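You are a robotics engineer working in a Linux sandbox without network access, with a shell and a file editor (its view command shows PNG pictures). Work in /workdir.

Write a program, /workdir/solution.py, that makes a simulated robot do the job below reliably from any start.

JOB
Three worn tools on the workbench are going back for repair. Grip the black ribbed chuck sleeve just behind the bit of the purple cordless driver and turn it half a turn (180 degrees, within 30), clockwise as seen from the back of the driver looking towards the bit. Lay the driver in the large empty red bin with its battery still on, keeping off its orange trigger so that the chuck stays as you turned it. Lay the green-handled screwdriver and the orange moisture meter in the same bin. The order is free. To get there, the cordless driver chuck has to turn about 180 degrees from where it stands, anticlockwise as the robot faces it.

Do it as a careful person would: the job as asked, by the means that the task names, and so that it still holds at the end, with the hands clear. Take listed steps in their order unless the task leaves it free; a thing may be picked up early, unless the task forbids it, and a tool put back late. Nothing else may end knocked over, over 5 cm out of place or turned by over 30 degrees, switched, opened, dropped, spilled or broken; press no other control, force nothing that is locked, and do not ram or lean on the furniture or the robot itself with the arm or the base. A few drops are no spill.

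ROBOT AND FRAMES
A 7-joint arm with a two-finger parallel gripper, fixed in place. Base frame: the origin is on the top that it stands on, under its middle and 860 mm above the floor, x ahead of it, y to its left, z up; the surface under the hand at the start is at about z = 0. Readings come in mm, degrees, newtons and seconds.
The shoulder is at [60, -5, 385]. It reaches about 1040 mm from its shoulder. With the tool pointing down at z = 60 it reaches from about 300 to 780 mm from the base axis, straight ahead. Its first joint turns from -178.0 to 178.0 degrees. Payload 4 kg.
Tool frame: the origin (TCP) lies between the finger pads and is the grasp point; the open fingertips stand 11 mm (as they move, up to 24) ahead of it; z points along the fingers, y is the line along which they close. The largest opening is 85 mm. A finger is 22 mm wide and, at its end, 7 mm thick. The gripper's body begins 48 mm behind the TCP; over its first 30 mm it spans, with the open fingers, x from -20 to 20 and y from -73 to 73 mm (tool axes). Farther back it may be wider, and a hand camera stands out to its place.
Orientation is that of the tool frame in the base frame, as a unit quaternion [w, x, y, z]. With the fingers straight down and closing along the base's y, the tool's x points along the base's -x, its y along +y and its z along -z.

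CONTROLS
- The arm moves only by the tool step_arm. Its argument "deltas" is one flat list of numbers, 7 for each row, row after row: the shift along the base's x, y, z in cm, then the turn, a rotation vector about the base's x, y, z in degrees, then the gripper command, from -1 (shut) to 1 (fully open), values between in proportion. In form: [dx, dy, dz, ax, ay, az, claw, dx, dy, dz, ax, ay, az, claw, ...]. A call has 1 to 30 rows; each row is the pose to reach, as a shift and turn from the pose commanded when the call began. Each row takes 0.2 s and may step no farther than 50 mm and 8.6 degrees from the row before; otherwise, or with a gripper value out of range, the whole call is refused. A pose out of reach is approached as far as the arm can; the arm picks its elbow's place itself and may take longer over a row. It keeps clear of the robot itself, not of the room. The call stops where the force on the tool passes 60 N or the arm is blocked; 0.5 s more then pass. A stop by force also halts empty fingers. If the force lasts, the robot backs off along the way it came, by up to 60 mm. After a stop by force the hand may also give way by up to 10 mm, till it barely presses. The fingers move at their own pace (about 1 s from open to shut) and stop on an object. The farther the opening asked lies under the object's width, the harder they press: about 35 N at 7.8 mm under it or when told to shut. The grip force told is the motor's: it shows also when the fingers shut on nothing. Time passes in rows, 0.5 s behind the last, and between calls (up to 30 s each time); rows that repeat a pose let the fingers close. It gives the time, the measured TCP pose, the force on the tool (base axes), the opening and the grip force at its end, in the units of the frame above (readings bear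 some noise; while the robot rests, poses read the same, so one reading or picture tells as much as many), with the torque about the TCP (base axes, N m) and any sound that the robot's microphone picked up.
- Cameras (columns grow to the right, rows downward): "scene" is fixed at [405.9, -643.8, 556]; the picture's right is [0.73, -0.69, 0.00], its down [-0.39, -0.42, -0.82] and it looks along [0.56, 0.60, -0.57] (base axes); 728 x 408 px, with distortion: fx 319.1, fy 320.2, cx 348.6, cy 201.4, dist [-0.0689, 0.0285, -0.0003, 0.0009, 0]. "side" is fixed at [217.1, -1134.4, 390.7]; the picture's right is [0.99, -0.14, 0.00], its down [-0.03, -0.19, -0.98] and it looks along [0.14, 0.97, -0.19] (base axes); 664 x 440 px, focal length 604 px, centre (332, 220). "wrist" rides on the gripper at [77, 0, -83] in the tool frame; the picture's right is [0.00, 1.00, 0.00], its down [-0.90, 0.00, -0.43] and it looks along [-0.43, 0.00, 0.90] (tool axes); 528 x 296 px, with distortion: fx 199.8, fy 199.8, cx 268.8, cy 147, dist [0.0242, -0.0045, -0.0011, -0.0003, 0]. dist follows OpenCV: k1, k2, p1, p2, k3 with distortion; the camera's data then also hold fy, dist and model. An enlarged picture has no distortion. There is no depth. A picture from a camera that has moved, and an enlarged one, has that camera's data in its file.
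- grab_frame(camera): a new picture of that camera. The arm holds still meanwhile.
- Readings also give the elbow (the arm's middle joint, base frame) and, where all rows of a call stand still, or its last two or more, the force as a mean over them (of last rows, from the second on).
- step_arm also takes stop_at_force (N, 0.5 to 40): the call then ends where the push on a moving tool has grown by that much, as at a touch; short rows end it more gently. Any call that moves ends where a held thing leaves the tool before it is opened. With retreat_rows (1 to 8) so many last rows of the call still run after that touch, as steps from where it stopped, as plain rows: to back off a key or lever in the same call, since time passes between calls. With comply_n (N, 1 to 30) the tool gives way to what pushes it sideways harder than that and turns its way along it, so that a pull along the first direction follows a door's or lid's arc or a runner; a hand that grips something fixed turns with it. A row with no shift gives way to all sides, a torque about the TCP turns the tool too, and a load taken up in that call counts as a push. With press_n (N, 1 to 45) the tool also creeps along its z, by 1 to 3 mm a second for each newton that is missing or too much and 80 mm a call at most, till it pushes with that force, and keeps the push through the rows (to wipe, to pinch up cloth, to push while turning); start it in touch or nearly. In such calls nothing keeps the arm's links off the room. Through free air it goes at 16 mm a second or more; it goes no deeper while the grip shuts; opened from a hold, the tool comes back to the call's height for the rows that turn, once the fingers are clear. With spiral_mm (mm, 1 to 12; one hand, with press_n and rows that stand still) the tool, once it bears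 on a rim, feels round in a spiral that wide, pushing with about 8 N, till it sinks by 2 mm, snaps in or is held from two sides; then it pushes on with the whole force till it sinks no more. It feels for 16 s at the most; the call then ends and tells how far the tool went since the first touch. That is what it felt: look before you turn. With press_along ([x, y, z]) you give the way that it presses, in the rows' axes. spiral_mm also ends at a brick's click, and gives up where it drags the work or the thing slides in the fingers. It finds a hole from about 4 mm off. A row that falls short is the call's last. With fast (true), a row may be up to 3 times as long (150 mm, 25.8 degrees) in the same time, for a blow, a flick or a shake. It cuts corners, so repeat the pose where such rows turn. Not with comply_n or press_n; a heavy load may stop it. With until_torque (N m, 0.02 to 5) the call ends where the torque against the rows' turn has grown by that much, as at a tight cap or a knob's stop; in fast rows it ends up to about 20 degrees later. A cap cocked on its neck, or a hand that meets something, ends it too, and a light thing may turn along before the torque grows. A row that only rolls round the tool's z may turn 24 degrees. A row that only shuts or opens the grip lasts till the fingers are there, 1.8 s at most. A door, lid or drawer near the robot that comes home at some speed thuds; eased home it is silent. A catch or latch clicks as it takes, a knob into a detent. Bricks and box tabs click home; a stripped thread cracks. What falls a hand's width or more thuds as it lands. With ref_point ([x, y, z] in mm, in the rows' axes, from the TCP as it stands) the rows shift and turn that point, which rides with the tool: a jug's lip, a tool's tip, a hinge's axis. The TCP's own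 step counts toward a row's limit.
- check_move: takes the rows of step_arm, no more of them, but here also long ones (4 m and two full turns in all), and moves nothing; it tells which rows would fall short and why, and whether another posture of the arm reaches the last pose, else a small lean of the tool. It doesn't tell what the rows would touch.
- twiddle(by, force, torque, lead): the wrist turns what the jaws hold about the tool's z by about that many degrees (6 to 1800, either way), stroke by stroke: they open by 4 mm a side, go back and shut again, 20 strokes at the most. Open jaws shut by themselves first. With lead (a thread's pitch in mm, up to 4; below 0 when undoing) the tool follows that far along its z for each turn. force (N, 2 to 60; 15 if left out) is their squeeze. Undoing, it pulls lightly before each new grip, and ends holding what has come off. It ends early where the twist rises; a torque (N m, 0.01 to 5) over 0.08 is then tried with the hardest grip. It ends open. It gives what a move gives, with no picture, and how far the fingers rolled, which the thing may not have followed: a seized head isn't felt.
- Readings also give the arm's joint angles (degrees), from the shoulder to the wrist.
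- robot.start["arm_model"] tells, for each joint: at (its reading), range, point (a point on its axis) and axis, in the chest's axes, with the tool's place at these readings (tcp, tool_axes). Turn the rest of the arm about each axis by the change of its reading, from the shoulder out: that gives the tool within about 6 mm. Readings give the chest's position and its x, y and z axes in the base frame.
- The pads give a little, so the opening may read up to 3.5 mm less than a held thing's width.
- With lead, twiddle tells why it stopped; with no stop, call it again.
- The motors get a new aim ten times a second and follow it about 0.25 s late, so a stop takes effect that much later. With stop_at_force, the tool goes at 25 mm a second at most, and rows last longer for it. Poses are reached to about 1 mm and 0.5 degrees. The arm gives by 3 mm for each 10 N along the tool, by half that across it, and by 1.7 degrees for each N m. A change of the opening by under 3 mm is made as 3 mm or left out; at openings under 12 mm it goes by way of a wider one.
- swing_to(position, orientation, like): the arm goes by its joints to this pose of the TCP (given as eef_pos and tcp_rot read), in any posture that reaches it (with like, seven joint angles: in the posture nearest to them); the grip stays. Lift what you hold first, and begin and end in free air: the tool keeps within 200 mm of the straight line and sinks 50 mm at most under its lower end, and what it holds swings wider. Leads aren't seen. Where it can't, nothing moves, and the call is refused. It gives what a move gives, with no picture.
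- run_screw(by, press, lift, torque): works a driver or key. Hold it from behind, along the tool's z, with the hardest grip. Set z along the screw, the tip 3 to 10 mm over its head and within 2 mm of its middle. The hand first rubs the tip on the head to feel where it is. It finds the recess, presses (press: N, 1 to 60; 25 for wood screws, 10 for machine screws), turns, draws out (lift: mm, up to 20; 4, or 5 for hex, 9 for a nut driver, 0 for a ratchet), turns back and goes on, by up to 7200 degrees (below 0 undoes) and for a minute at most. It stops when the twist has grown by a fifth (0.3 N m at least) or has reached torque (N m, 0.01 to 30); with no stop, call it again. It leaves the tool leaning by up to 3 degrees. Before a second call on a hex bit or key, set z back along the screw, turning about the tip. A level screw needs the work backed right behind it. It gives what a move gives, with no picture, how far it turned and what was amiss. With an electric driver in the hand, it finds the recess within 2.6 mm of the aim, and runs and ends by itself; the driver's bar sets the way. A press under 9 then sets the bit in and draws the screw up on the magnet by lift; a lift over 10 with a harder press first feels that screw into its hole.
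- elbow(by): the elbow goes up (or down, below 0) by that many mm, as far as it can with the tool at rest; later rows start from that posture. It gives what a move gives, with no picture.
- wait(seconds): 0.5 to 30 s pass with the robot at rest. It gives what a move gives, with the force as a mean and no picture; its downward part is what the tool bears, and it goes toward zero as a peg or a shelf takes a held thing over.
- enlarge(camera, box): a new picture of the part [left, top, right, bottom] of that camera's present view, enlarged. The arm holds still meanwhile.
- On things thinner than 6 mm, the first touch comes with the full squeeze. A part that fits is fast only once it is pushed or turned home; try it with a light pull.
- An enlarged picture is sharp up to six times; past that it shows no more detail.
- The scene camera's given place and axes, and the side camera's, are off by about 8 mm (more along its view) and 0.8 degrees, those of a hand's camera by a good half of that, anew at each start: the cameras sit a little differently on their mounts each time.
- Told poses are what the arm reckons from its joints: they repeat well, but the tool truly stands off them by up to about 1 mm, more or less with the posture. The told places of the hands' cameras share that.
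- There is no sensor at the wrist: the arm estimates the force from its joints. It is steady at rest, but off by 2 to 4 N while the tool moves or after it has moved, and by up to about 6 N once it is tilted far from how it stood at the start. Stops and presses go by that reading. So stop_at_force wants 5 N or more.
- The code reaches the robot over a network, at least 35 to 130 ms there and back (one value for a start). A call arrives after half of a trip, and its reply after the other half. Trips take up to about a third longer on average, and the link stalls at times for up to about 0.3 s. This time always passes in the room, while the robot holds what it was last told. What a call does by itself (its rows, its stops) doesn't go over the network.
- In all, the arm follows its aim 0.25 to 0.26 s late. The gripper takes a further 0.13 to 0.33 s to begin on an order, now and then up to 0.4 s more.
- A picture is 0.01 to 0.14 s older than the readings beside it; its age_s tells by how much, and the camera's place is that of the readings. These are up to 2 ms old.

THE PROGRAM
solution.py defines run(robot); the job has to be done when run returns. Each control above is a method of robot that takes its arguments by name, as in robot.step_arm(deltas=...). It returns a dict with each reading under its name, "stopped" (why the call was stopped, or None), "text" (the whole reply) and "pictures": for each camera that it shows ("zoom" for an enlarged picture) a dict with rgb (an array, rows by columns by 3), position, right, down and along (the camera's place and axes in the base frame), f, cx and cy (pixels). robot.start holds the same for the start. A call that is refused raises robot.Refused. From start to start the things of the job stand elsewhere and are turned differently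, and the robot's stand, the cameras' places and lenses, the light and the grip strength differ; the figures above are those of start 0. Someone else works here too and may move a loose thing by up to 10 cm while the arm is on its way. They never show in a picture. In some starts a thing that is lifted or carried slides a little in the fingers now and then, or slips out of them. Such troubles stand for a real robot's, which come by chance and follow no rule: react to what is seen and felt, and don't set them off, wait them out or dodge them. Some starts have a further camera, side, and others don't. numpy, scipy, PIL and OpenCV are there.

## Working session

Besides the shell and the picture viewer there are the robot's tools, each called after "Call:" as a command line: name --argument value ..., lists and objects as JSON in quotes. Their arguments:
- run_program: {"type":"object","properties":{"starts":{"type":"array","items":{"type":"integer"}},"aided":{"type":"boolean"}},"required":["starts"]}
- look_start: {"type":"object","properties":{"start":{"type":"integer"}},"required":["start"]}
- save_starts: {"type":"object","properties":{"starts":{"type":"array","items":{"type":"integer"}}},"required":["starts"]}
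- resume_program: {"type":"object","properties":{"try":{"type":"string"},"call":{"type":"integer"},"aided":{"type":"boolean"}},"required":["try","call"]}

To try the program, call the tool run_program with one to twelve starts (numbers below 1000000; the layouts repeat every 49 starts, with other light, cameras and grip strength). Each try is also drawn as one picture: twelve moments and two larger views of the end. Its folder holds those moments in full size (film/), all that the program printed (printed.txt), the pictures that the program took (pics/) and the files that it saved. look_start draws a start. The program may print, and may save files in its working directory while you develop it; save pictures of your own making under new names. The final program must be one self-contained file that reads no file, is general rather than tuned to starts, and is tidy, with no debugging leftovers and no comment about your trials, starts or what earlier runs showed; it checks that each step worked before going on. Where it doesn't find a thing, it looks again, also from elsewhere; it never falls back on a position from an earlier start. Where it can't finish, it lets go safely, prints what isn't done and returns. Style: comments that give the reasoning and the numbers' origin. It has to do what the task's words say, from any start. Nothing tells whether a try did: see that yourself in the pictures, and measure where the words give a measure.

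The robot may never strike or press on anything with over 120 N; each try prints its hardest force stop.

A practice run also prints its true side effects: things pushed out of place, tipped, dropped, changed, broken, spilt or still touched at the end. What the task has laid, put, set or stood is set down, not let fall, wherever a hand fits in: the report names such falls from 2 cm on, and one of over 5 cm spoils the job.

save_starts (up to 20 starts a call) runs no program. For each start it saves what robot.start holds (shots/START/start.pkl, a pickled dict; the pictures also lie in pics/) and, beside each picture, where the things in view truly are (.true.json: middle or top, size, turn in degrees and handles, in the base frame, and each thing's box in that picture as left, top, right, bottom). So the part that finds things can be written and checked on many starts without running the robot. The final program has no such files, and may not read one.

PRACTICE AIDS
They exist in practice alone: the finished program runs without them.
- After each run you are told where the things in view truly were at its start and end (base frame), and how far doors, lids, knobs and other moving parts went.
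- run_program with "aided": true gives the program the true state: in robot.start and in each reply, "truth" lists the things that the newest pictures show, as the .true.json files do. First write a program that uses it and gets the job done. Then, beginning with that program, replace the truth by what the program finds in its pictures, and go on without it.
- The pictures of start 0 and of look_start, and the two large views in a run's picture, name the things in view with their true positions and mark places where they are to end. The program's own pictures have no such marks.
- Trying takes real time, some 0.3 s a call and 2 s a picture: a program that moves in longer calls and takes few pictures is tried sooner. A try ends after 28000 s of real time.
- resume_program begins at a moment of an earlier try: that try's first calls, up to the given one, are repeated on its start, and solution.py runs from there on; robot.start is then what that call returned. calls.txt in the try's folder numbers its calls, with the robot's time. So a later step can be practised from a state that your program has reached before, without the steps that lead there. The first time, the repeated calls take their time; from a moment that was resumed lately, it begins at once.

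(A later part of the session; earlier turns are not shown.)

```bash
cd /workdir && ls -la . src dev && wc -l src/*.py
```

```text
.:
total 120
drwxr-xr-x  8 agent agent  4096 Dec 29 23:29 .
drwxr-xr-x 22 root  root   4096 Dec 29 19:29 ..
drwxr-xr-x  2 agent agent  4096 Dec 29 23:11 dev
drwxr-xr-x  2 agent agent  4096 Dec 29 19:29 pics
drwxr-xr-x 43 agent agent  4096 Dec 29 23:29 runs
drwxr-xr-x 42 agent agent  4096 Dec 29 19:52 shots
-rw-r--r--  1 agent agent 88275 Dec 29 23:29 solution.py
drwxr-xr-x  2 agent agent  4096 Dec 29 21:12 src
drwxr-xr-x  3 agent agent  4096 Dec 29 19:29 start0

dev:
total 9772
drwxr-xr-x 2 agent agent    4096 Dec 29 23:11 .
drwxr-xr-x 8 agent agent    4096 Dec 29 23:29 ..
-rw-r--r-- 1 agent agent    3728 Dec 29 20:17 base.py
-rw-r--r-- 1 agent agent  934047 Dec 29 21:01 bench10.pkl
-rw-r--r-- 1 agent agent 1132119 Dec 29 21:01 bench24.pkl
-rw-r--r-- 1 agent agent  987411 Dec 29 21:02 bench33.pkl
-rw-r--r-- 1 agent agent 1043283 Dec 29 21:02 bench37.pkl
-rw-r--r-- 1 agent agent 1094391 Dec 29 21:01 bench7.pkl
-rw-r--r-- 1 agent agent  957063 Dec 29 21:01 bench9.pkl
-rw-r--r-- 1 agent agent    1000 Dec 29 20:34 calib.pkl
-rw-r--r-- 1 agent agent 1673501 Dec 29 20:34 cls.pkl
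-rw-r--r-- 1 agent agent    2662 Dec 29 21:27 common.py
-rw-r--r-- 1 agent agent     950 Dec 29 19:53 e1.py
-rw-r--r-- 1 agent agent    1565 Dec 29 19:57 e2.py
-rw-r--r-- 1 agent agent     316 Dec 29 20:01 e3.py
-rw-r--r-- 1 agent agent    1205 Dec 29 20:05 e4.py
-rw-r--r-- 1 agent agent    3831 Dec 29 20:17 e5.py
-rw-r--r-- 1 agent agent    1789 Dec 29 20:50 e6.py
-rw-r--r-- 1 agent agent    2165 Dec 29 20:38 h1.py
-rw-r--r-- 1 agent agent    3883 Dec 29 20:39 h2.py
-rw-r--r-- 1 agent agent     653 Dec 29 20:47 h3.py
-rw-r--r-- 1 agent agent     969 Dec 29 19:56 k1.py
-rw-r--r-- 1 agent agent     856 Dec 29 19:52 lay.py
-rw-r--r-- 1 agent agent 1588897 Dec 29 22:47 m1.png
-rw-r--r-- 1 agent agent  370921 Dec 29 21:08 m2.png
-rwxr-xr-x 1 agent agent     231 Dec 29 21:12 mk.sh
-rw-r--r-- 1 agent agent     761 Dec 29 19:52 mont.py
-rw-r--r-- 1 agent agent    2261 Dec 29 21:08 o1.txt
-rw-r--r-- 1 agent agent    2227 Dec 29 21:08 o2.txt
-rw-r--r-- 1 agent agent     722 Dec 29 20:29 p1.py
-rw-r--r-- 1 agent agent     509 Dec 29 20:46 p10.py
-rw-r--r-- 1 agent agent     713 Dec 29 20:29 p2.py
-rw-r--r-- 1 agent agent    2283 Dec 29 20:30 p3.py
-rw-r--r-- 1 agent agent     607 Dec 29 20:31 p4.py
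-rw-r--r-- 1 agent agent     430 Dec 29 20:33 p5.py
-rw-r--r-- 1 agent agent     813 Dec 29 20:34 p6.py
-rw-r--r-- 1 agent agent    2403 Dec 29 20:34 p7.py
-rw-r--r-- 1 agent agent     885 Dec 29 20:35 p8.py
-rw-r--r-- 1 agent agent    1233 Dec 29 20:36 p9.py
-rw-r--r-- 1 agent agent    2971 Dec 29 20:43 pack.py
-rw-r--r-- 1 agent agent     376 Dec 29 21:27 r1.py
-rw-r--r-- 1 agent agent     595 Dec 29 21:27 r2.py
-rw-r--r-- 1 agent agent     994 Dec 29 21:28 r3.py
-rw-r--r-- 1 agent agent     868 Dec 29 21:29 r4.py
-rw-r--r-- 1 agent agent     229 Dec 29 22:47 r5.py
-rw-r--r-- 1 agent agent    4232 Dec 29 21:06 sim.py
-rw-r--r-- 1 agent agent    1251 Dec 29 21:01 t1.py
-rw-r--r-- 1 agent agent     798 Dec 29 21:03 t2.py
-rw-r--r-- 1 agent agent    1292 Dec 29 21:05 t3.py
-rw-r--r-- 1 agent agent     452 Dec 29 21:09 t4.py
-rw-r--r-- 1 agent agent    1171 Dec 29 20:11 tq.py
-rw-r--r-- 1 agent agent     883 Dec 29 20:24 v1.py
-rw-r--r-- 1 agent agent     355 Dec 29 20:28 v2.py
-rw-r--r-- 1 agent agent    4882 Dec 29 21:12 wrap.py
-rw-r--r-- 1 agent agent     678 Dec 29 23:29 x1.py
-rw-r--r-- 1 agent agent    2006 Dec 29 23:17 xlib.py
-rwxr-xr-x 1 agent agent     130 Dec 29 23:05 xmk.sh

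src:
total 108
drwxr-xr-x 2 agent agent  4096 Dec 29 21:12 .
drwxr-xr-x 8 agent agent  4096 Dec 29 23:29 ..
-rw-r--r-- 1 agent agent  4373 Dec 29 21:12 a_geometry.py
-rw-r--r-- 1 agent agent  5787 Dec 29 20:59 b_view.py
-rw-r--r-- 1 agent agent  2674 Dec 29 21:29 c_models.py
-rw-r--r-- 1 agent agent  7679 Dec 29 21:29 d_fit.py
-rw-r--r-- 1 agent agent 10093 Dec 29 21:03 e_map.py
-rw-r--r-- 1 agent agent  7979 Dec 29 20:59 f_arm.py
-rw-r--r-- 1 agent agent  5600 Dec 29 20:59 g_room.py
-rw-r--r-- 1 agent agent 19327 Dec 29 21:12 h_plan.py
-rw-r--r-- 1 agent agent 22079 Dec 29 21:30 i_job.py
  132 src/a_geometry.py
  119 src/b_view.py
   45 src/c_models.py
  153 src/d_fit.py
  202 src/e_map.py
  180 src/f_arm.py
  125 src/g_room.py
  362 src/h_plan.py
  451 src/i_job.py
 1769 total
```

```bash
cd /workdir && cat src/i_job.py
```

```text
# ------------------------------------------------------------------------------------------
# The job
# ------------------------------------------------------------------------------------------

TOOLS = LIGHT + ("driver",)
HALF_TURN = 180
WORST = -20         # the map draws furniture some 15 mm too large, so guarded moves may try down to this
# The camera's height for a close look, which has the whole thing in the picture, and its middle.
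CLOSE_LOOK = {"bin": (420, (0, 0, 0)), "driver": (340, (45, 10, 0)),
              "meter": (300, (0, 0, 0)), "screwdriver": (300, (50, 0, 0))}


class Stuck(Exception):
    """The job cannot be finished."""


class Job:
    """Each step is chosen from where the things are seen to lie, so a step that fails, or a thing
    that is moved or slips, just leads to another look and another step."""

    def __init__(self, robot):
        self.arm = Arm(robot)
        self.first_view = self.arm.view(robot.start["pictures"]["wrist"])
        self.poses, self.bench, self.lookouts = {}, None, []
        self.fresh = set()          # the things looked at since the hand was last among them
        self.doubted = {}           # poses that a look from just above did not bear out
        self.put_in = set()         # the things that the hand has set down in the bin
        self.turned = 0.0           # how far the chuck has been turned
        self.home = None            # where the bin stood before it was pulled
        self.work_place = self.packing = self.planned_from = self.ready_at = None
        self.most_burden = MOST_BURDEN
        self.held = self.shut_at = None

    @property
    def room(self):
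        return Room(self.bench, dict(self.poses))

    # ---- Looking -------------------------------------------------------------------------

    def view_from(self, way, out, side=0):
        self.arm.travel(*camera_over(SHOULDER + out * heading(way), 470, side))
        return self.arm.look()

    def view_over(self, name):
        """A close picture, with the thing a little above its middle, away from the fingers.
        Near the arm's foot the wrist only has room beside the camera."""
        height, middle = CLOSE_LOOK[name]
        spot = placed(middle, self.poses[name])
        way = bearing(spot - SHOULDER)
        side = 0 if radius(spot) > 470 else np.copysign(80, wrap(attitude(self.arm.R)[0] - way))
        self.arm.travel(*camera_over(spot - 0.12 * height * heading(way + side), height, side))
        return self.arm.look()

    def locate(self, name, views, least_seen=0.6):
        """The thing's pose in these pictures, or None."""
        last = self.poses.get(name)
        if name != "bin":
            return find(views, name, self.height_of(name), last, least_seen)
        tools = [placed(part, self.poses[tool]) + self.height_of(tool) * Z
                 for tool in TOOLS if tool in self.poses for part in SOLIDS[tool]]
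        pose = find([view.behind(tools) for view in views], name, 0, last, least_seen / 2)
        if pose is not None and last is not None and abs(wrap(pose[2] - last[2])) > 90:
            pose = compose(pose, (0, 0, 180))            # it looks the same both ways round
        return pose

    def height_of(self, name):
        if self.held and self.held.name == name:
            return max(self.arm.p[2] - self.held.tool((0, 0, 0))[0][2], 0)
        return self.room.base(name) if {name, "bin"} <= set(self.poses) else 0

    def survey(self):
        """Find the four things and map the bench between them."""
        arm, views = self.arm, [self.first_view]
        start = bearing(arm.p - SHOULDER)
        arm.swing(*camera_over(SHOULDER + 620 * heading(start), 470))
        for aside in (0, -35, 35, -70, 70, -105, 105):           # a picture spans some 80 degrees
            views.append(self.view_from(np.clip(start + aside, -165, 165), 620))
            learn_wood(arm.camera, views)
            self.find_missing(views[-2:], ("bin", "driver"))
            if len(self.poses) == 2:
                break
        else:
            raise Stuck("the bin and the driver were not both seen")
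        # Three arcs over the bench between the two; each spot is then in several pictures.
        ways = [bearing(pose - SHOULDER) for pose in self.poses.values()]
        arc = np.linspace(min(ways) - 20, max(ways) + 22, 7)
        self.lookouts = ([(way, 750, 0) for way in arc[::2]] + [(way, 520, 0) for way in arc[-2::-2]]
                         + [(way, 330, -80) for way in arc[::2]])
        views += [self.view_from(*lookout) for lookout in self.lookouts]
        learn_wood(arm.camera, views)
        calibrate(arm.camera, views)
        self.find_missing(views[1:], LIGHT)
        for name in ("screwdriver", "meter", "driver", "bin"):
            views.append(self.inspect(name))
        self.bench = Bench(views[1:], self.poses)

    def find_missing(self, views, names):
        for name in names:
            pose = None if name in self.poses else self.locate(name, views)
            if pose is not None:
                self.poses[name] = pose

    def search(self, name):
        """Look all over the bench for a thing, beginning where it was last."""
        ways = [lookout[0] for lookout in self.lookouts]
        last = self.poses.get(name, SHOULDER + 500 * heading(np.mean(ways)))
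        near = sorted(self.lookouts, key=lambda l: np.linalg.norm((SHOULDER + l[1] * heading(l[0]) - last)[:2]))
        wider = [(way, out, 0) for way in (min(ways) - 30, max(ways) + 30) for out in (450, 720)]
        for lookout in near + wider:
            pose = self.locate(name, [self.view_from(*lookout)], 0.45)
            if pose is not None:
                return pose
        raise Stuck(f"the {name} is nowhere to be seen")

    def inspect(self, name):
        """Measure a thing's pose from straight above, and note what else has moved nearby."""
        if name not in self.poses:
            self.poses[name] = self.search(name)
        for _ in range(3):
            view = self.view_over(name)
            self.notice(view, name)
            pose = self.locate(name, [view])
            well_placed = pose is not None and apart(pose, self.poses[name], 0) < 60
            self.poses[name] = self.search(name) if pose is None else pose
            if well_placed:
                break
        self.fresh.add(name)
        return view

    def notice(self, view, subject):
        """Update the other things that this picture shows well.  It shows those in the bin from
        above; from the side only a real move, not a few mm, can be told."""
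        for name in (*TOOLS, "bin"):
            if name == subject or name not in self.poses:
                continue
            if tally(view, name, self.poses[name], self.height_of(name))[2] > 0.8:
                pose = self.locate(name, [view])
                within = subject == "bin" and self.room.in_bin(name)
                if pose is None:
                    self.fresh.discard(name)
                elif within or apart(pose, self.poses[name]) > 20:
                    self.poses[name] = pose
                    (self.fresh.add if within else self.fresh.discard)(name)

    # ---- Handling ------------------------------------------------------------------------

    def approach(self, grasp):
        """Bring the open fingers round the thing, after a last look from just above it.
        Returns the pose that they went for.

        That look shows only part of the thing.  If it differs from the look from higher up, the
        thing may just have been moved; if it does so again at the same pose, the fuller look holds."""
        arm, name, base = self.arm, grasp.name, self.room.base(grasp.name)
        pose = self.poses[name]
        self.fresh.clear()
        p, R = grasp.reach(pose, base)
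        arm.opening = grasp.opening
        arm.travel(p + grasp.hover * Z, R)
        seen = self.locate(name, [arm.look()], 0.2)
        if seen is not None and apart(*(compose(at, (*grasp.spot[:2], 0)) for at in (pose, seen)), 50) < 12:
            pose = seen
        elif name not in self.doubted or apart(self.doubted[name], pose) > 8:
            self.doubted[name] = pose
            raise Trouble(f"the {name} does not show under the hand as it should")
        p, R = grasp.reach(pose, base)
        arm.move([(p + grasp.hover * Z, R), (p, R)], 10, guard=8)
        if abs(arm.gap - grasp.opening) > 3.5:               # a finger that lands on something folds
            raise Trouble(f"a finger met something beside the {name}")
        return pose

    def shut(self, grasp):
        self.held, self.shut_at = grasp, self.arm.R
        self.arm.grip(0)
        self.check_hold()

    def holding(self):
        """Whether the gap is the held thing's width, give or take the pads' 3.5 mm and a taper."""
        return self.held is not None and abs(self.arm.gap - self.held.width) < min(6, 0.6 * self.held.width + 1)

    def check_hold(self):
        if not self.holding():
            raise Trouble(f"the fingers are {self.arm.gap:.0f} mm apart, which is not the {self.held.name}")

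    def release(self, opening):
        """Open the fingers.  Whatever the hand has rolled while it held the chuck, the chuck has too."""
        if self.holding() and self.held.spot[0] > CHUCK[0] - 15 and self.held.name == "driver":
            self.turned += rotvec(self.arm.R @ self.shut_at.T) @ heading(self.poses["driver"][2])
        self.held = None
        self.arm.grip(opening)

    def follow(self, poses, step, guard=None):
        """Move with the held thing, and keep its pose up to date; the bin takes its contents along."""
        name, room = self.held.name, self.room
        try:
            self.arm.move(poses, step, guard)
        finally:
            self.poses[name] = self.held.thing(self.arm.p, self.arm.R)
            for tool in TOOLS:
                if name == "bin" and room.in_bin(tool):
                    self.poses[tool] = compose(self.poses[name], compose(inverse(room.poses[name]), room.poses[tool]))
        self.check_hold()

    def slide(self, way):
        """Slide the held thing through these poses.  Friction makes 5 N on the driver and 10 N on
        the full bin, so a push of 25 N means that something is in the way."""
        base = self.room.base(self.held.name) + 0.5
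        fine = [blend(a, b, share) for a, b in zip(way, way[1:])
                for share in np.linspace(0, 1, int(apart(a, b) / 30) + 2)[1:]]
        if fine:
            self.follow([self.held.reach(pose, base) for pose in fine], 10, guard=25)

    def look_in_hand(self):
        """See how the thing sits between the fingers, where it may have slid.  Returns the picture."""
        view, name = self.arm.look(), self.held.name
        seen = self.locate(name, [view], 0.2)
        if seen is not None and apart(seen, self.poses[name]) < 50:
            self.poses[name], self.held = seen, self.held.as_seen(seen, self.arm.p, self.arm.R)
        return view

    def fly(self, target):
        """Lift the held thing and take it over the target, no higher than it must be: 14 mm above
        or 42 beside all that it passes."""
        grasp, room = self.held, self.room
        limit = self.most_burden if grasp.name == "driver" else np.inf
        p, R = grasp.tool(target)
        level, lifts = p[2], np.arange(20, 180, 4)
        path = [drawn_in(*pose, limit) for pose in route((at_height(self.arm.p, level), self.arm.R), (p, R))]
        needed = []
        for p, R in path:
            points = np.vstack([hand_at(p, R, grasp.width), placed(skin_of(grasp.name), grasp.thing(p, R))])
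            clear = room.clearance(points + lifts[:, None, None] * Z, grasp.name)
            needed.append(lifts[np.argmax(np.minimum(clear, 42))])
        heights = level + ndimage.maximum_filter1d(needed, 3)
        if self.arm.p[2] < level + 15:
            self.follow([(at_height(self.arm.p, level + 20), self.arm.R)], 8)
            if self.arm.p[2] < level + 12:
                self.most_burden -= 1
                raise Trouble(f"the arm cannot lift the {grasp.name} this far out")
        self.follow([(at_height(self.arm.p, heights[0]), self.arm.R)]
                    + [drawn_in(at_height(p, z), R, limit) for (p, R), z in zip(path, heights)], 18)

    def lower(self, target):
        """Set the held thing down, feeling for the touch; a touch well above the floor is an obstacle."""
        arm, name = self.arm, self.held.name
        p, R = self.held.tool(target, self.room.floor(target))
        self.follow([(at_height(p, arm.p[2]), R)], 10)
        if arm.attempt([(p + 10 * Z, R)], 10, guard=8) and arm.p[2] > p[2] + 25:
            raise Trouble(f"the {name} met something {arm.p[2] - p[2]:.0f} mm above its place")
        self.check_hold()
        # The driver's 16 N have to pass to the floor; a light thing only has to touch.
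        depth, guard = (6, 14) if name == "driver" else (1.5, 7)
        arm.attempt([(p - depth * Z, R)], 3, guard)

    def carry(self, move):
        """Take a thing to the move's target.  If something is amiss on the way, it goes back."""
        grasp, name = move.grasp, move.grasp.name
        self.poses[name] = self.approach(grasp)
        self.shut(grasp)
        self.put_in.discard(name)
        self.look_in_hand()
        self.slide([self.poses[name]] + move.way[1:])
        origin, bound_for_bin = self.poses[name], self.room.floor(move.target) > 0
        try:
            self.fly(move.target)
            view = self.look_in_hand()
            if bound_for_bin:
                seen = self.locate("bin", [view], 0.2)
                if seen is not None and apart(seen, self.poses["bin"]) > 25:
                    raise Trouble("the bin is no longer where it was")
            self.lower(move.target)
        except Trouble:
            if self.holding() and self.height_of(name) > 12:
                self.fly(origin)
                self.lower(origin)
            raise
        self.release(grasp.width + 14)
        self.arm.rise(CRUISE)
        if bound_for_bin:
            self.put_in.add(name)
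        self.inspect("bin" if bound_for_bin else name)

    def drag(self, move):
        """Slide the bin by a wall, or the driver by its chuck."""
        grasp, name = move.grasp, move.grasp.name
        self.approach(grasp)
        if name == "bin" and self.home is None:
            self.home = self.poses[name]
        self.shut(grasp.as_seen(self.poses[name], self.arm.p, self.arm.R))
        self.slide(move.way)
        self.release(grasp.opening)
        self.inspect(name)

    def let_go(self):
        """Set down what is still held, right where it is, and get the hand clear."""
        arm, grasp = self.arm, self.held
        if self.holding() and self.height_of(grasp.name) > 6:
            arm.attempt([(arm.p - self.height_of(grasp.name) * Z, arm.R)], 8, guard=14)
        if grasp:
            self.release(max(grasp.width + 14, arm.gap + 10))
        self.fresh.clear()
        if arm.p[2] < CRUISE:
            arm.attempt([drawn_in(at_height(arm.p, 130 if arm.p[2] < 130 else CRUISE), arm.R)], 20)

    # ---- The steps -----------------------------------------------------------------------

    @staticmethod
    def possible(move, what):
        if move.score < WORST:
            raise Trouble(f"there is no room to {what}")
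        return move

    def fetch_bin(self):
        """Pull the bin to where it can be filled, or first clear its way of one thing."""
        room, pose = self.room, self.poses["bin"]
        if self.planned_from is None or apart(pose, self.planned_from) > 15:
            _, self.work_place, packing = plan_work_place(
                room, [self.packing] if self.put_in else PACKINGS, self.most_burden)
            if packing is None:
                raise Stuck("there is no place where the arm can fill the bin")
            self.packing, self.planned_from = packing, pose
        for name in in_the_way(room, self.work_place):
            if name not in self.fresh:
                self.inspect(name)
            else:
                self.carry(self.possible(plan_parking(room, name, self.work_place, self.packing), f"move the {name}"))
            return
        if apart(self.planned_from, self.work_place) > 1:
            self.drag(self.possible(plan_bin_slide(room, self.work_place), "grip the bin"))
        if apart(self.poses["bin"], self.work_place) < 25:
            self.ready_at = self.poses["bin"]

    def lay_light(self, name):
        """Lay it in its slot; if no one grip serves at both ends, set it down in between."""
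        room = self.room
        move = plan_carry(room, name, slots_for(name, room.poses["bin"], self.packing))
        if move.score < GOOD - 3:
            detour = plan_parking(room, name, room.poses["bin"], self.packing)
            move = detour if detour.score > move.score + 4 else move
        self.carry(self.possible(move, f"grip the {name}"))

    def fetch_driver(self):
        self.drag(self.possible(plan_drag(self.room), "pull the driver nearer"))

    def turn_chuck(self):
        """Grip the sleeve from above and roll the hand about its axis, stroke by stroke."""
        score, grasp, limits = plan_strokes(self.room)
        self.possible(Move(score, grasp, None, None), "turn the chuck")
        pose = self.poses["driver"] = self.approach(grasp)
        at = 0

        def roll_to(degrees):
            self.arm.move([rolled(grasp, pose, a) for a in np.linspace(at, degrees, 7)[1:]], 16, guard=25)
            return degrees

        for left in range(int((abs(HALF_TURN - self.turned) - 3) / (limits[1] - limits[0])) + 1, 0, -1):
            by = (HALF_TURN - self.turned) / left
            at = roll_to((sum(limits) - by) / 2)
            self.shut(grasp)
            at = roll_to(at + by)
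            self.check_hold()
            self.release(grasp.opening)
        roll_to(0)
        self.inspect("driver")

    def lay_driver(self):
        room = self.room
        slot = roomiest(room, "driver", compose(room.poses["bin"], self.packing["driver"]), 3, 3, 2, 2)
        move = plan_carry(room, "driver", [slot], self.most_burden)
        if move.score < 0:
            self.ready_at = self.planned_from = None         # another place for the bin may help
        self.carry(self.possible(move, "lift the driver"))

    def return_bin(self):
        """Push the bin back.  Up to 20 mm short of where it stood keeps it off its neighbours."""
        room = self.room
        yaw = room.poses["bin"][2] if abs(wrap(room.poses["bin"][2] - self.home[2])) < 10 else self.home[2]
        aim = np.r_[self.home[:2], yaw] - 6 * heading(bearing(self.home - SHOULDER))
        end = roomiest(room, "bin", aim, 5, 2, skip=[name for name in TOOLS if room.in_bin(name)])
        self.drag(self.possible(plan_bin_slide(room, end), "push the bin back"))

    # ---- What is done, and what comes next -----------------------------------------------

    def laid(self, name):
        """Whether the thing has been set down in the bin, leaving room for those still to come."""
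        room = self.room
        if name not in self.put_in or not room.in_bin(name):
            return False
        points = placed(skin_of(name), room.poses[name]) + BIN_FLOOR * Z
        return all(room.distance(points, other, compose(room.poses["bin"], self.packing[other])) > 2
                   for other in TOOLS if not room.in_bin(other))

    def bin_is_home(self):
        """Within 50 mm and 30 degrees of where it stood, less what a look may be off."""
        return self.home is None or (apart(self.home, self.poses["bin"], 0) < 35
                                     and abs(wrap(self.home[2] - self.poses["bin"][2])) < 20)

    def next_step(self):
        """The thing to look at first and the step to take; or None, when all is done."""
        waiting = [name for name in TOOLS if not self.laid(name)]
        if not waiting:
            return None if self.bin_is_home() else ("bin", self.return_bin)
        if self.ready_at is None or apart(self.poses["bin"], self.ready_at) > 20:
            return "bin", self.fetch_bin
        if waiting[0] in LIGHT:
            return waiting[0], functools.partial(self.lay_light, waiting[0])
        if radius(self.poses["driver"]) > HANDY:
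            return "driver", self.fetch_driver
        return "driver", self.turn_chuck if abs(self.turned - HALF_TURN) > 10 else self.lay_driver

    def work(self, next_step, most_steps, most_troubles):
        for _ in range(most_steps):
            step = next_step()
            if step is None:
                return
            try:
                if step[0] in self.fresh:
                    step[1]()
                else:
                    self.inspect(step[0])
            except (Trouble, self.arm.robot.Refused) as trouble:
                print(f"Looking again: {trouble}.")
                self.let_go()
                most_troubles -= 1
                if most_troubles < 0:
                    raise Stuck("too many steps went wrong") from trouble
        raise Stuck("the steps brought no progress")

    def undone(self):
        left = [f"the {name} is not laid in the bin" for name in TOOLS
                if name not in self.put_in or not self.room.in_bin(name)]
        if abs(self.turned - HALF_TURN) > 10:
            left.append(f"the chuck is turned by {self.turned:.0f} of {HALF_TURN} degrees")
        if not self.bin_is_home():
            left.append("the bin is not back in its place")
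        return left


def run(robot):
    job = Job(robot)
    try:
        job.survey()
        job.work(job.next_step, 70, 14)
    except (Stuck, Trouble, robot.Refused) as reason:
        print(f"Giving up: {reason}.")
        with contextlib.suppress(Stuck, Trouble, robot.Refused):
            job.let_go()
            job.work(lambda: None if job.bin_is_home() else ("bin", job.return_bin), 6, 2)
    left = job.undone()
    print("Not done: " + "; ".join(left) + "." if left else "Done: the chuck is turned and all three tools lie in the bin.")
```

```bash
cd /workdir && cat src/a_geometry.py src/b_view.py src/c_models.py src/d_fit.py
```

```text
import collections
import contextlib
import copy
import functools
import itertools

import cv2
import numpy as np
from scipy import ndimage
from scipy.optimize import least_squares
from scipy.spatial import ConvexHull
from scipy.spatial.transform import Rotation

# Lengths are in mm, angles in degrees, forces in N.  A "pose" of a thing on the bench is
# (x, y, yaw) in the base frame; a pose of the tool is a TCP position p and a rotation matrix R.
X, Y, Z = np.eye(3)


class Trouble(Exception):
    """A step did not work out; the message says what was seen or felt."""


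# ------------------------------------------------------------------------------------------
# Geometry
# ------------------------------------------------------------------------------------------

def turn(axis, degrees):
    """Rotation matrix about a unit axis."""
    x, y, z = axis
    k = np.array([[0, -z, y], [z, 0, -x], [-y, x, 0]])
    a = np.radians(degrees)
    return np.eye(3) + np.sin(a) * k + (1 - np.cos(a)) * k @ k


def rotvec(R):
    return Rotation.from_matrix(R).as_rotvec(degrees=True)


def from_rotvec(v):
    return Rotation.from_rotvec(v, degrees=True).as_matrix()


def from_quaternion(q):
    return Rotation.from_quat(np.roll(q, -1)).as_matrix()


def wrap(degrees):
    return (degrees + 180) % 360 - 180


def heading(degrees):
    return np.array([np.cos(np.radians(degrees)), np.sin(np.radians(degrees)), 0])


def bearing(v):
    return np.degrees(np.arctan2(v[1], v[0]))


def placed(points, pose):
    """Points of a thing's own frame in the base frame, for the thing lying at this pose."""
    return np.asarray(points, float) @ turn(Z, pose[2]).T + (pose[0], pose[1], 0)


def compose(outer, inner):
    """The pose that `inner`, given in the frame of `outer`, has in the base frame."""
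    x, y, _ = placed((inner[0], inner[1], 0), outer)
    return np.array([x, y, wrap(outer[2] + inner[2])])


def inverse(pose):
    return compose((0, 0, -pose[2]), (-pose[0], -pose[1], 0))


def blend(a, b, share):
    """The pose this share of the way from a to b, turning the shorter way."""
    return np.asarray(a) + share * np.array([b[0] - a[0], b[1] - a[1], wrap(b[2] - a[2])])


def apart(a, b, lever=80):
    """How far two poses differ in mm, a turn counting as its way at the end of this lever."""
    return np.hypot(b[0] - a[0], b[1] - a[1]) + lever * np.radians(abs(wrap(b[2] - a[2])))


def box(x, y, z):
    """Corners of a box, from its three (low, high) spans."""
    return np.array(list(itertools.product(x, y, z)), float)


def rod(*rings):
    """Corners of a round part along x, from rings of (x, y, z, radius)."""
    a = np.radians(np.arange(0, 360, 30))
    return np.vstack([np.c_[np.full(12, x), y + r * np.cos(a), z + r * np.sin(a)]
                      for x, y, z, r in rings])


def hand(azimuth, lean=0, roll=0):
    """Tool orientation with the fingers down and the camera's side towards the azimuth.

    lean tips the wrist away from the camera's side, which keeps the pads upright;
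    roll tips it sideways, about the level line of the azimuth."""
    return turn(Z, azimuth) @ turn(X, roll) @ turn(Y, -lean) @ np.diag([1.0, -1, -1])


def tip_ahead(gap):
    """How far the fingertips stand ahead of the TCP: 11 when open, 24 when shut, since each
    finger swings on a 57 mm link."""
    return np.sqrt(57.1 ** 2 - (gap / 2 - 5) ** 2) - 32


def finger_parts(gap):
    """Convex parts of both fingers and the palm in the tool frame, at this opening."""
    g, tip = gap / 2, tip_ahead(gap)
    swing = np.arctan2(tip + 32, g - 5) - np.radians(49 + 6.8)
    knee = (30.6 + 31.7 * np.cos(swing), -83.5 + 31.7 * np.sin(swing))
    heel = (g + 25.7, tip - 51)

    def link(half_width, *joints):
        return np.vstack([box((-half_width, half_width), (y - 6, y + 6), (z - 6, z + 6))
                          for y, z in joints])

    finger = [np.vstack([box((-11, 11), (g, g + 7), (tip,)), box((-11, 11), (g, g + 14), (tip - 37,))]),
              link(14, (g + 7, tip - 38), heel), link(14, heel, knee),
              link(20, (g + 8, tip - 46), (13, -77))]
    return finger + [part * (1, -1, 1) for part in finger] + [box((-20, 20), (-36, 36), (-80, -48))]


SHOULDER = np.array([60.0, 0, 385])


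def radius(p):
    """Level distance from the arm's first axis."""
    return np.hypot(p[0] - SHOULDER[0], p[1] - SHOULDER[1])


# ------------------------------------------------------------------------------------------
# Pictures
# ------------------------------------------------------------------------------------------

COLOURS = ("other", "orange", "red", "purple", "green", "dark", "dark or green", "grey", "steel")


class Camera:
    """What holds for all pictures of the wrist camera and is learnt from the first ones."""

    def __init__(self):
        self.shift = np.zeros(3)      # true minus told place, in the camera's axes
        self.tilt = np.eye(3)         # turn from the told axes to the true ones
        self.wood = np.zeros(3)       # log colour of the bench: the reference for light and cast

    def set_mount(self, values):
        self.shift, self.tilt = np.array(values[:3]), from_rotvec(values[3:])


def ramp(value, low, high):
    """0 up to low, 1 from high on."""
    return np.clip((value - low) / (high - low), 0, 1)


class View:
    """One wrist picture without distortion, with the pixels that the hand hides marked."""

    def __init__(self, camera, picture, p, R, gap):
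        self.camera = camera
        self.focal = np.array([picture["f"], picture.get("fy", picture["f"])], float)
        self.centre = np.array([picture["cx"], picture["cy"]], float)
        self.told_place = np.array(picture["position"], float)
        self.told_axes = np.array([picture[k] for k in ("right", "down", "along")], float)
        rgb = np.asarray(picture["rgb"], np.float32)
        seen = np.ones(rgb.shape[:2], np.float32)
        if picture.get("dist") is not None:
            K = np.array([[self.focal[0], 0, self.centre[0]], [0, self.focal[1], self.centre[1]], [0, 0, 1]])
            rgb, seen = (cv2.undistort(a, K, np.array(picture["dist"], float)) for a in (rgb, seen))
        self.rgb = rgb
        self.in_frame = seen > 0.99
        self.blinds = [part @ R.T + p for part in finger_parts(gap)]
        self._votes = None

    def behind(self, parts):
        """The same picture with these convex parts counted as hiding the room, too."""
        view = copy.copy(self)
        view.blinds, view._votes = self.blinds + parts, None
        return view

    def forget(self):
        """Drop what was worked out with an earlier wood colour or mount."""
        self._votes = None

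    @property
    def place(self):
        return self.told_place + self.camera.shift @ self.told_axes

    @property
    def axes(self):
        return self.camera.tilt @ self.told_axes

    def project(self, points):
        c = (points - self.place) @ self.axes.T
        return c[..., :2] / np.maximum(c[..., 2:], 5) * self.focal + self.centre

    def on_plane(self, pixels, height):
        """Where the rays through these pixels meet the level plane at this height."""
        flat = (np.asarray(pixels, float) - self.centre) / self.focal
        rays = np.concatenate([flat, np.ones_like(flat[..., :1])], -1) @ self.axes
        return self.place + rays * (height - self.place[2]) / np.minimum(rays[..., 2:], -1e-3)

    def usable(self, margin=3):
        """Pixels that show the room; the margin, in mm at the fingers, is for the mount's error."""
        hidden = np.zeros(self.in_frame.shape, np.uint8)
        for part in self.blinds:
            corners = np.clip(self.project(part), -3000, 3000).astype(np.int32)
            cv2.fillConvexPoly(hidden, cv2.convexHull(corners), 1)
        grow = 2 * int(margin * self.focal[0] / 100) + 1      # the fingers are 100 mm away
        return self.in_frame & (cv2.dilate(hidden, np.ones((grow, grow), np.uint8)) == 0)

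    def log_colour(self, blur=0.7):
        """Per pixel: log brightness, log red/green and log blue/green."""
        r, g, b = np.log(cv2.GaussianBlur(self.rgb, (0, 0), blur) + 8).transpose(2, 0, 1)
        return np.dstack([(r + g + b) / 3, r - g, b - g])

    def votes(self):
        """For each of COLOURS, an image from -1 (surely not) to 1 (surely); 0 where hidden.

        The limits lie halfway between the colours' clusters, measured against the bench's wood."""
        if self._votes is None:
            light, red, blue = (self.log_colour() - self.camera.wood).transpose(2, 0, 1)
            cool = 0.88 * blue - 0.48 * red       # along the line from wood (0) to grey (0.25)
            rosy = 0.88 * red + 0.48 * blue       # across it
            grey = ramp(cool, 0.06, 0.18) * ramp(-abs(rosy), -0.17, -0.07)
            dark = grey * ramp(-light, 0.1, 0.4)
            green = ramp(-rosy, 0.09, 0.21) * ramp(-blue, -0.27, -0.15)
            warm = ramp(-blue - 0.3 * red, -0.11, -0.05)      # parts orange from red, even in a glare
            share = {
                "other": np.full(light.shape, 0.5),
                "orange": ramp(red + 0.2 * blue, 0.045, 0.11) * warm,
                "red": ramp(red, 0.12, 0.3) * (1 - warm) * ramp(-blue, -0.34, -0.26),
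                "purple": ramp(rosy, 0.06, 0.16) * ramp(cool, 0.08, 0.24),
                "green": green * ramp(-light, -0.05, 0.15),
                "dark": dark,
                "dark or green": np.minimum(dark + green, 1) * ramp(-light, 0.05, 0.3),
                "grey": grey,
                "steel": 0.5 + 0.5 * ramp(cv2.morphologyEx(grey, cv2.MORPH_TOPHAT, np.ones((17, 17))), 0.1, 0.6),
            }
            usable = self.usable()
            self._votes = np.array([cv2.GaussianBlur(2 * share[c] - 1, (0, 0), 0.8) * usable
                                    for c in COLOURS], np.float32), usable
        return self._votes

    def sample(self, image, points, outside=0):
        """The image's values where these points, an array of rows by columns by 3, appear."""
        uv = self.project(points).astype(np.float32)
        return cv2.remap(image, uv, None, cv2.INTER_LINEAR, borderValue=(outside,) * 4)


# ------------------------------------------------------------------------------------------
# The things of the job, as convex coloured parts measured in close pictures.  A part that sits
# on another is listed after it.
# ------------------------------------------------------------------------------------------

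# The driver lies on its side.  Origin: its balance point in the handle; x towards the bit;
# y from the battery towards the motor.
CHUCK_AXIS = (85, 34)
DRIVER = [
    ("steel", rod((134, *CHUCK_AXIS, 3), (181, *CHUCK_AXIS, 3))),                  # bit
    ("orange", box((32, 47), (23, 48), (26, 42))),                                 # trigger
    ("orange", box((58, 63), (-112, -88), (18, 50))),                              # battery latch
    ("dark", box((1, 16), (116, 147), (32, 44))),                                  # direction lever
    ("dark", rod((92, *CHUCK_AXIS, 19), (134, *CHUCK_AXIS, 12))),                  # chuck sleeve
    ("dark", rod((70, *CHUCK_AXIS, 26), (91, *CHUCK_AXIS, 20))),                   # clutch ring
    ("purple", rod((-55, *CHUCK_AXIS, 30), (69, *CHUCK_AXIS, 30))),                # motor
    ("purple", box((-33, 53), (-70, -46), (3, 65))),                               # foot
    ("dark", np.vstack([box((-15, 27), (56,), (19, 49)), box((-25, 17), (-48,), (19, 49))])),   # handle
    ("dark", box((-58, -12), (65, 103), (50, 64))),                                # rear cap
    ("dark", box((-38, 58), (-126, -71), (1, 67))),                                # battery
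]

# Origin: the middle; x towards the pins.
METER = [
    ("other", box((57, 72), (-13, 13), (12, 16))),                                 # pins
    ("orange", box((-68, 57), (-27, 27), (2, 27))),                                # case
    ("grey", box((9, 38), (-23, 23), (27, 28))),                                   # display
    ("dark", np.vstack([box((-42, -33), (-8, 8), (28,)), box((-51, -42), (-8, 8), (57,))])),    # switch
]

# Origin: the middle of the handle; x towards the tip.
SCREWDRIVER = [
    ("steel", rod((56, 0, 15, 3), (156, 0, 15, 3))),                                # shaft
    ("green", rod((-49, 0, 15, 7), (-44, 0, 15, 13), (-40, 0, 15, 14))),
    ("green", rod((40, 0, 15, 12), (56, 0, 15, 12))),
    ("dark or green", rod((-39, 0, 15, 14), (-30, 0, 15, 16), (12, 0, 15, 16), (39, 0, 15, 11))),
]

# Origin: the middle of the floor; y along the longer side.
BIN_HALF, BIN_WALL, BIN_RIM, BIN_FLOOR = np.array([150.0, 170.0]), 4, 70, 4
BIN = [("red", box((-BIN_HALF[0], BIN_HALF[0]), (-BIN_HALF[1], BIN_HALF[1]), (0, BIN_RIM)))]

MODELS = {"driver": DRIVER, "meter": METER, "screwdriver": SCREWDRIVER, "bin": BIN}
KEY_COLOUR = {"driver": "purple", "meter": "orange", "screwdriver": "green", "bin": "red"}
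MAIN_COLOUR = dict(KEY_COLOUR, screwdriver="dark or green")
# Poses in which a thing looks much the same: end for end, or the bin with its sides swapped.
TWINS = {"driver": [(0, 0, 0)], "meter": [(0, 0, 0), (-10, 0, 180)],
         "screwdriver": [(0, 0, 0), (7, 0, 180)], "bin": [(0, 0, 0), (0, 0, 90)]}


# ------------------------------------------------------------------------------------------
# Finding a thing: draw its model into the picture and count the pixels whose colour agrees.
# ------------------------------------------------------------------------------------------

LIKELY, SURE = 0.3, 0.5       # a thing in plain view scores 0.4 to 0.95, a look-alike less


@functools.cache
def footprints(name):
    """For each part the (low, high) corners of the ground that it, or what it sits on, stands over."""
    spans = [np.array([part.min(0), part.max(0)])[:, :2] for _, part in MODELS[name]]
    return np.array([next(host for host in spans if np.all((host[0] <= span.mean(0)) & (span.mean(0) <= host[1])))
                     for span in spans])


def draw(view, name, pose, height):
    """The model's colour index + 1 per pixel, the window of the picture that this covers, and
    the share of the model that lies within the frame.  Nearer parts are painted over farther ones."""
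    colours, parts = zip(*MODELS[name])
    uv = view.project(placed(np.vstack(parts), pose) + height * Z)
    size = view.rgb.shape[1::-1]
    low = np.clip(np.floor(uv.min(0)), 0, size).astype(int)
    high = np.clip(np.ceil(uv.max(0)) + 1, 0, size).astype(int)
    label = np.zeros((high - low)[::-1], np.uint8)
    if label.size:
        fine = np.round((np.clip(uv, -3000, 3000) - low) * 16).astype(np.int32)
        corners = np.split(fine, np.cumsum([len(part) for part in parts]))
        foot = placed(view.place, inverse(pose))[:2]
        away = np.linalg.norm(np.clip(foot, *footprints(name).transpose(1, 0, 2)) - foot, axis=1)
        for k in np.argsort(-away, kind="stable"):
            hull = cv2.convexHull(corners[k])
            hull -= 6 * np.sign(hull - hull.mean(0)).astype(np.int32)      # filling overshoots by that
            cv2.fillConvexPoly(label, hull, COLOURS.index(colours[k]) + 1, shift=4)
    return label, np.s_[low[1]:high[1], low[0]:high[0]], np.mean(np.all((uv > 0) & (uv < size), 1))


def tally(view, name, pose, height=0):
    """Per colour of the model: the sum of the votes and the pixels seen; and the share seen."""
    label, window, framed = draw(view, name, pose, height)
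    votes, usable = view.votes()
    sums, counts = np.zeros((2, len(COLOURS)))
    if label.size == 0:
        return sums, counts, 0.0
    drawn = cv2.countNonZero(label)
    label *= usable[window]
    for colour in {c for c, _ in MODELS[name]} - {"other"}:
        k = COLOURS.index(colour)
        mask = cv2.compare(label, k + 1, cv2.CMP_EQ)
        counts[k] = cv2.countNonZero(mask)
        sums[k] = cv2.mean(votes[k][window], mask)[0] * counts[k]
    return sums, counts, framed * cv2.countNonZero(label) / max(drawn, 1)


def agreement(views, name, pose, height=0):
    """The votes summed over the pictures."""
    return sum(tally(view, name, pose, height)[0].sum() for view in views)


def refine(views, name, pose, step=6.0, finest=0.35, height=0):
    """Climb to the best pose nearby, halving the step whenever no neighbour is better."""
    pose, best = np.array(pose, float), agreement(views, name, pose, height)
    moves = np.vstack([np.eye(3), -np.eye(3)]) * (1, 1, 0.7)      # 0.7 degrees are 1 mm at 80 mm
    while step >= finest:
        improved = False
        for move in moves:
            trial = compose(pose, move * step)
            score = agreement(views, name, trial, height)
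            if score > best:
                pose, best, improved = trial, score, True
        if not improved:
            step /= 2
    return pose


def spill(view, name, pose, height):
    """The sum of votes for the thing's main colour just outside its outline, and their count."""
    label, window, _ = draw(view, name, pose, height)
    votes, usable = view.votes()
    inside = np.zeros(usable.shape, np.uint8)
    inside[window] = label > 0
    pixel = np.linalg.norm(view.place - (pose[0], pose[1], height)) / view.focal[0]
    away = cv2.distanceTransform(1 - inside, cv2.DIST_L2, 3) * pixel
    ring = (away > 5) & (away < 15) & usable
    return votes[COLOURS.index(MAIN_COLOUR[name])][ring].sum(), ring.sum()


def quality(views, name, pose, height=0):
    """How well the thing is there, from -1 to 1, and the largest share of it that a picture shows.

    All colours together must agree, the key colour must be among them, and the outline must not
    run through something larger of the same colour."""
    results = [tally(view, name, pose, height) for view in views]
    sums, counts = (sum(r[k] for r in results) for k in (0, 1))
    key = COLOURS.index(KEY_COLOUR[name])
    if counts[key] < 10:
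        return -1.0, 0.0
    outside, ring = np.sum([spill(view, name, pose, height) for view in views], 0)
    score = min(sums.sum() / counts.sum(), sums[key] / counts[key] + 0.4, -outside / max(ring, 1) + 0.1)
    return score, max(r[2] for r in results)


def guesses(view, name, height=0):
    """Rough poses that put a part of the key colour on a blob of that colour, best first."""
    key = KEY_COLOUR[name]
    mask = (view.votes()[0][COLOURS.index(key)] > 0).astype(np.uint8)
    count, _, stats, middles = cv2.connectedComponentsWithStats(mask)
    least = {"driver": 600, "meter": 1200, "screwdriver": 60, "bin": 15000}[name]      # mm2
    anchors = [(part.min(0) + part.max(0)) / 2 for colour, part in MODELS[name] if colour == key]
    found = []
    for k in np.argsort(-stats[1:count, cv2.CC_STAT_AREA])[:8] + 1:
        spot = view.on_plane(middles[k], height + anchors[0][2])
        depth = (spot - view.place) @ view.axes[2]
        if stats[k, cv2.CC_STAT_AREA] * (depth / view.focal[0]) ** 2 < least or radius(spot) > 1200:
            continue
        poses = [compose((spot[0], spot[1], yaw), (-a[0], -a[1], 0))
                 for a in anchors for yaw in range(0, 360, 15)]
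        scores = [agreement([view], name, pose, height) for pose in poses]
        found += [poses[i] for i in np.argsort(scores)[-2:]]
    return found


def find(views, name, height=0, near=None, least_seen=0.6):
    """The pose of the thing in these pictures, or None.  With `near`, that pose is tried first."""
    def settle(rough, twins):
        showing = [view for view in views if tally(view, name, rough, height)[2] > least_seen / 2]
        if not showing:
            return -1.0, rough
        poses = [refine(showing, name, compose(rough, twin), 3.0, height=height) for twin in twins]
        pose = max(poses, key=lambda trial: agreement(showing, name, trial, height))
        score, seen = quality(showing, name, pose, height)
        return (score if seen > least_seen else -1.0), pose

    if near is not None:
        score, pose = settle(near, TWINS[name][:1])
        if score > SURE:
            return pose
    rough = []
    for view in views:
        for pose in guesses(view, name, height):
            pose = refine([view], name, pose, 12.0, 3.0, height)
            score, seen = quality([view], name, pose, height)
            rough.append((score * min(seen, 0.8), pose))
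    rough.sort(key=lambda item: -item[0])
    score, pose = max((settle(pose, TWINS[name]) for _, pose in rough[:3]),
                      key=lambda item: item[0], default=(-1, None))
    return pose if score > LIKELY else None
```

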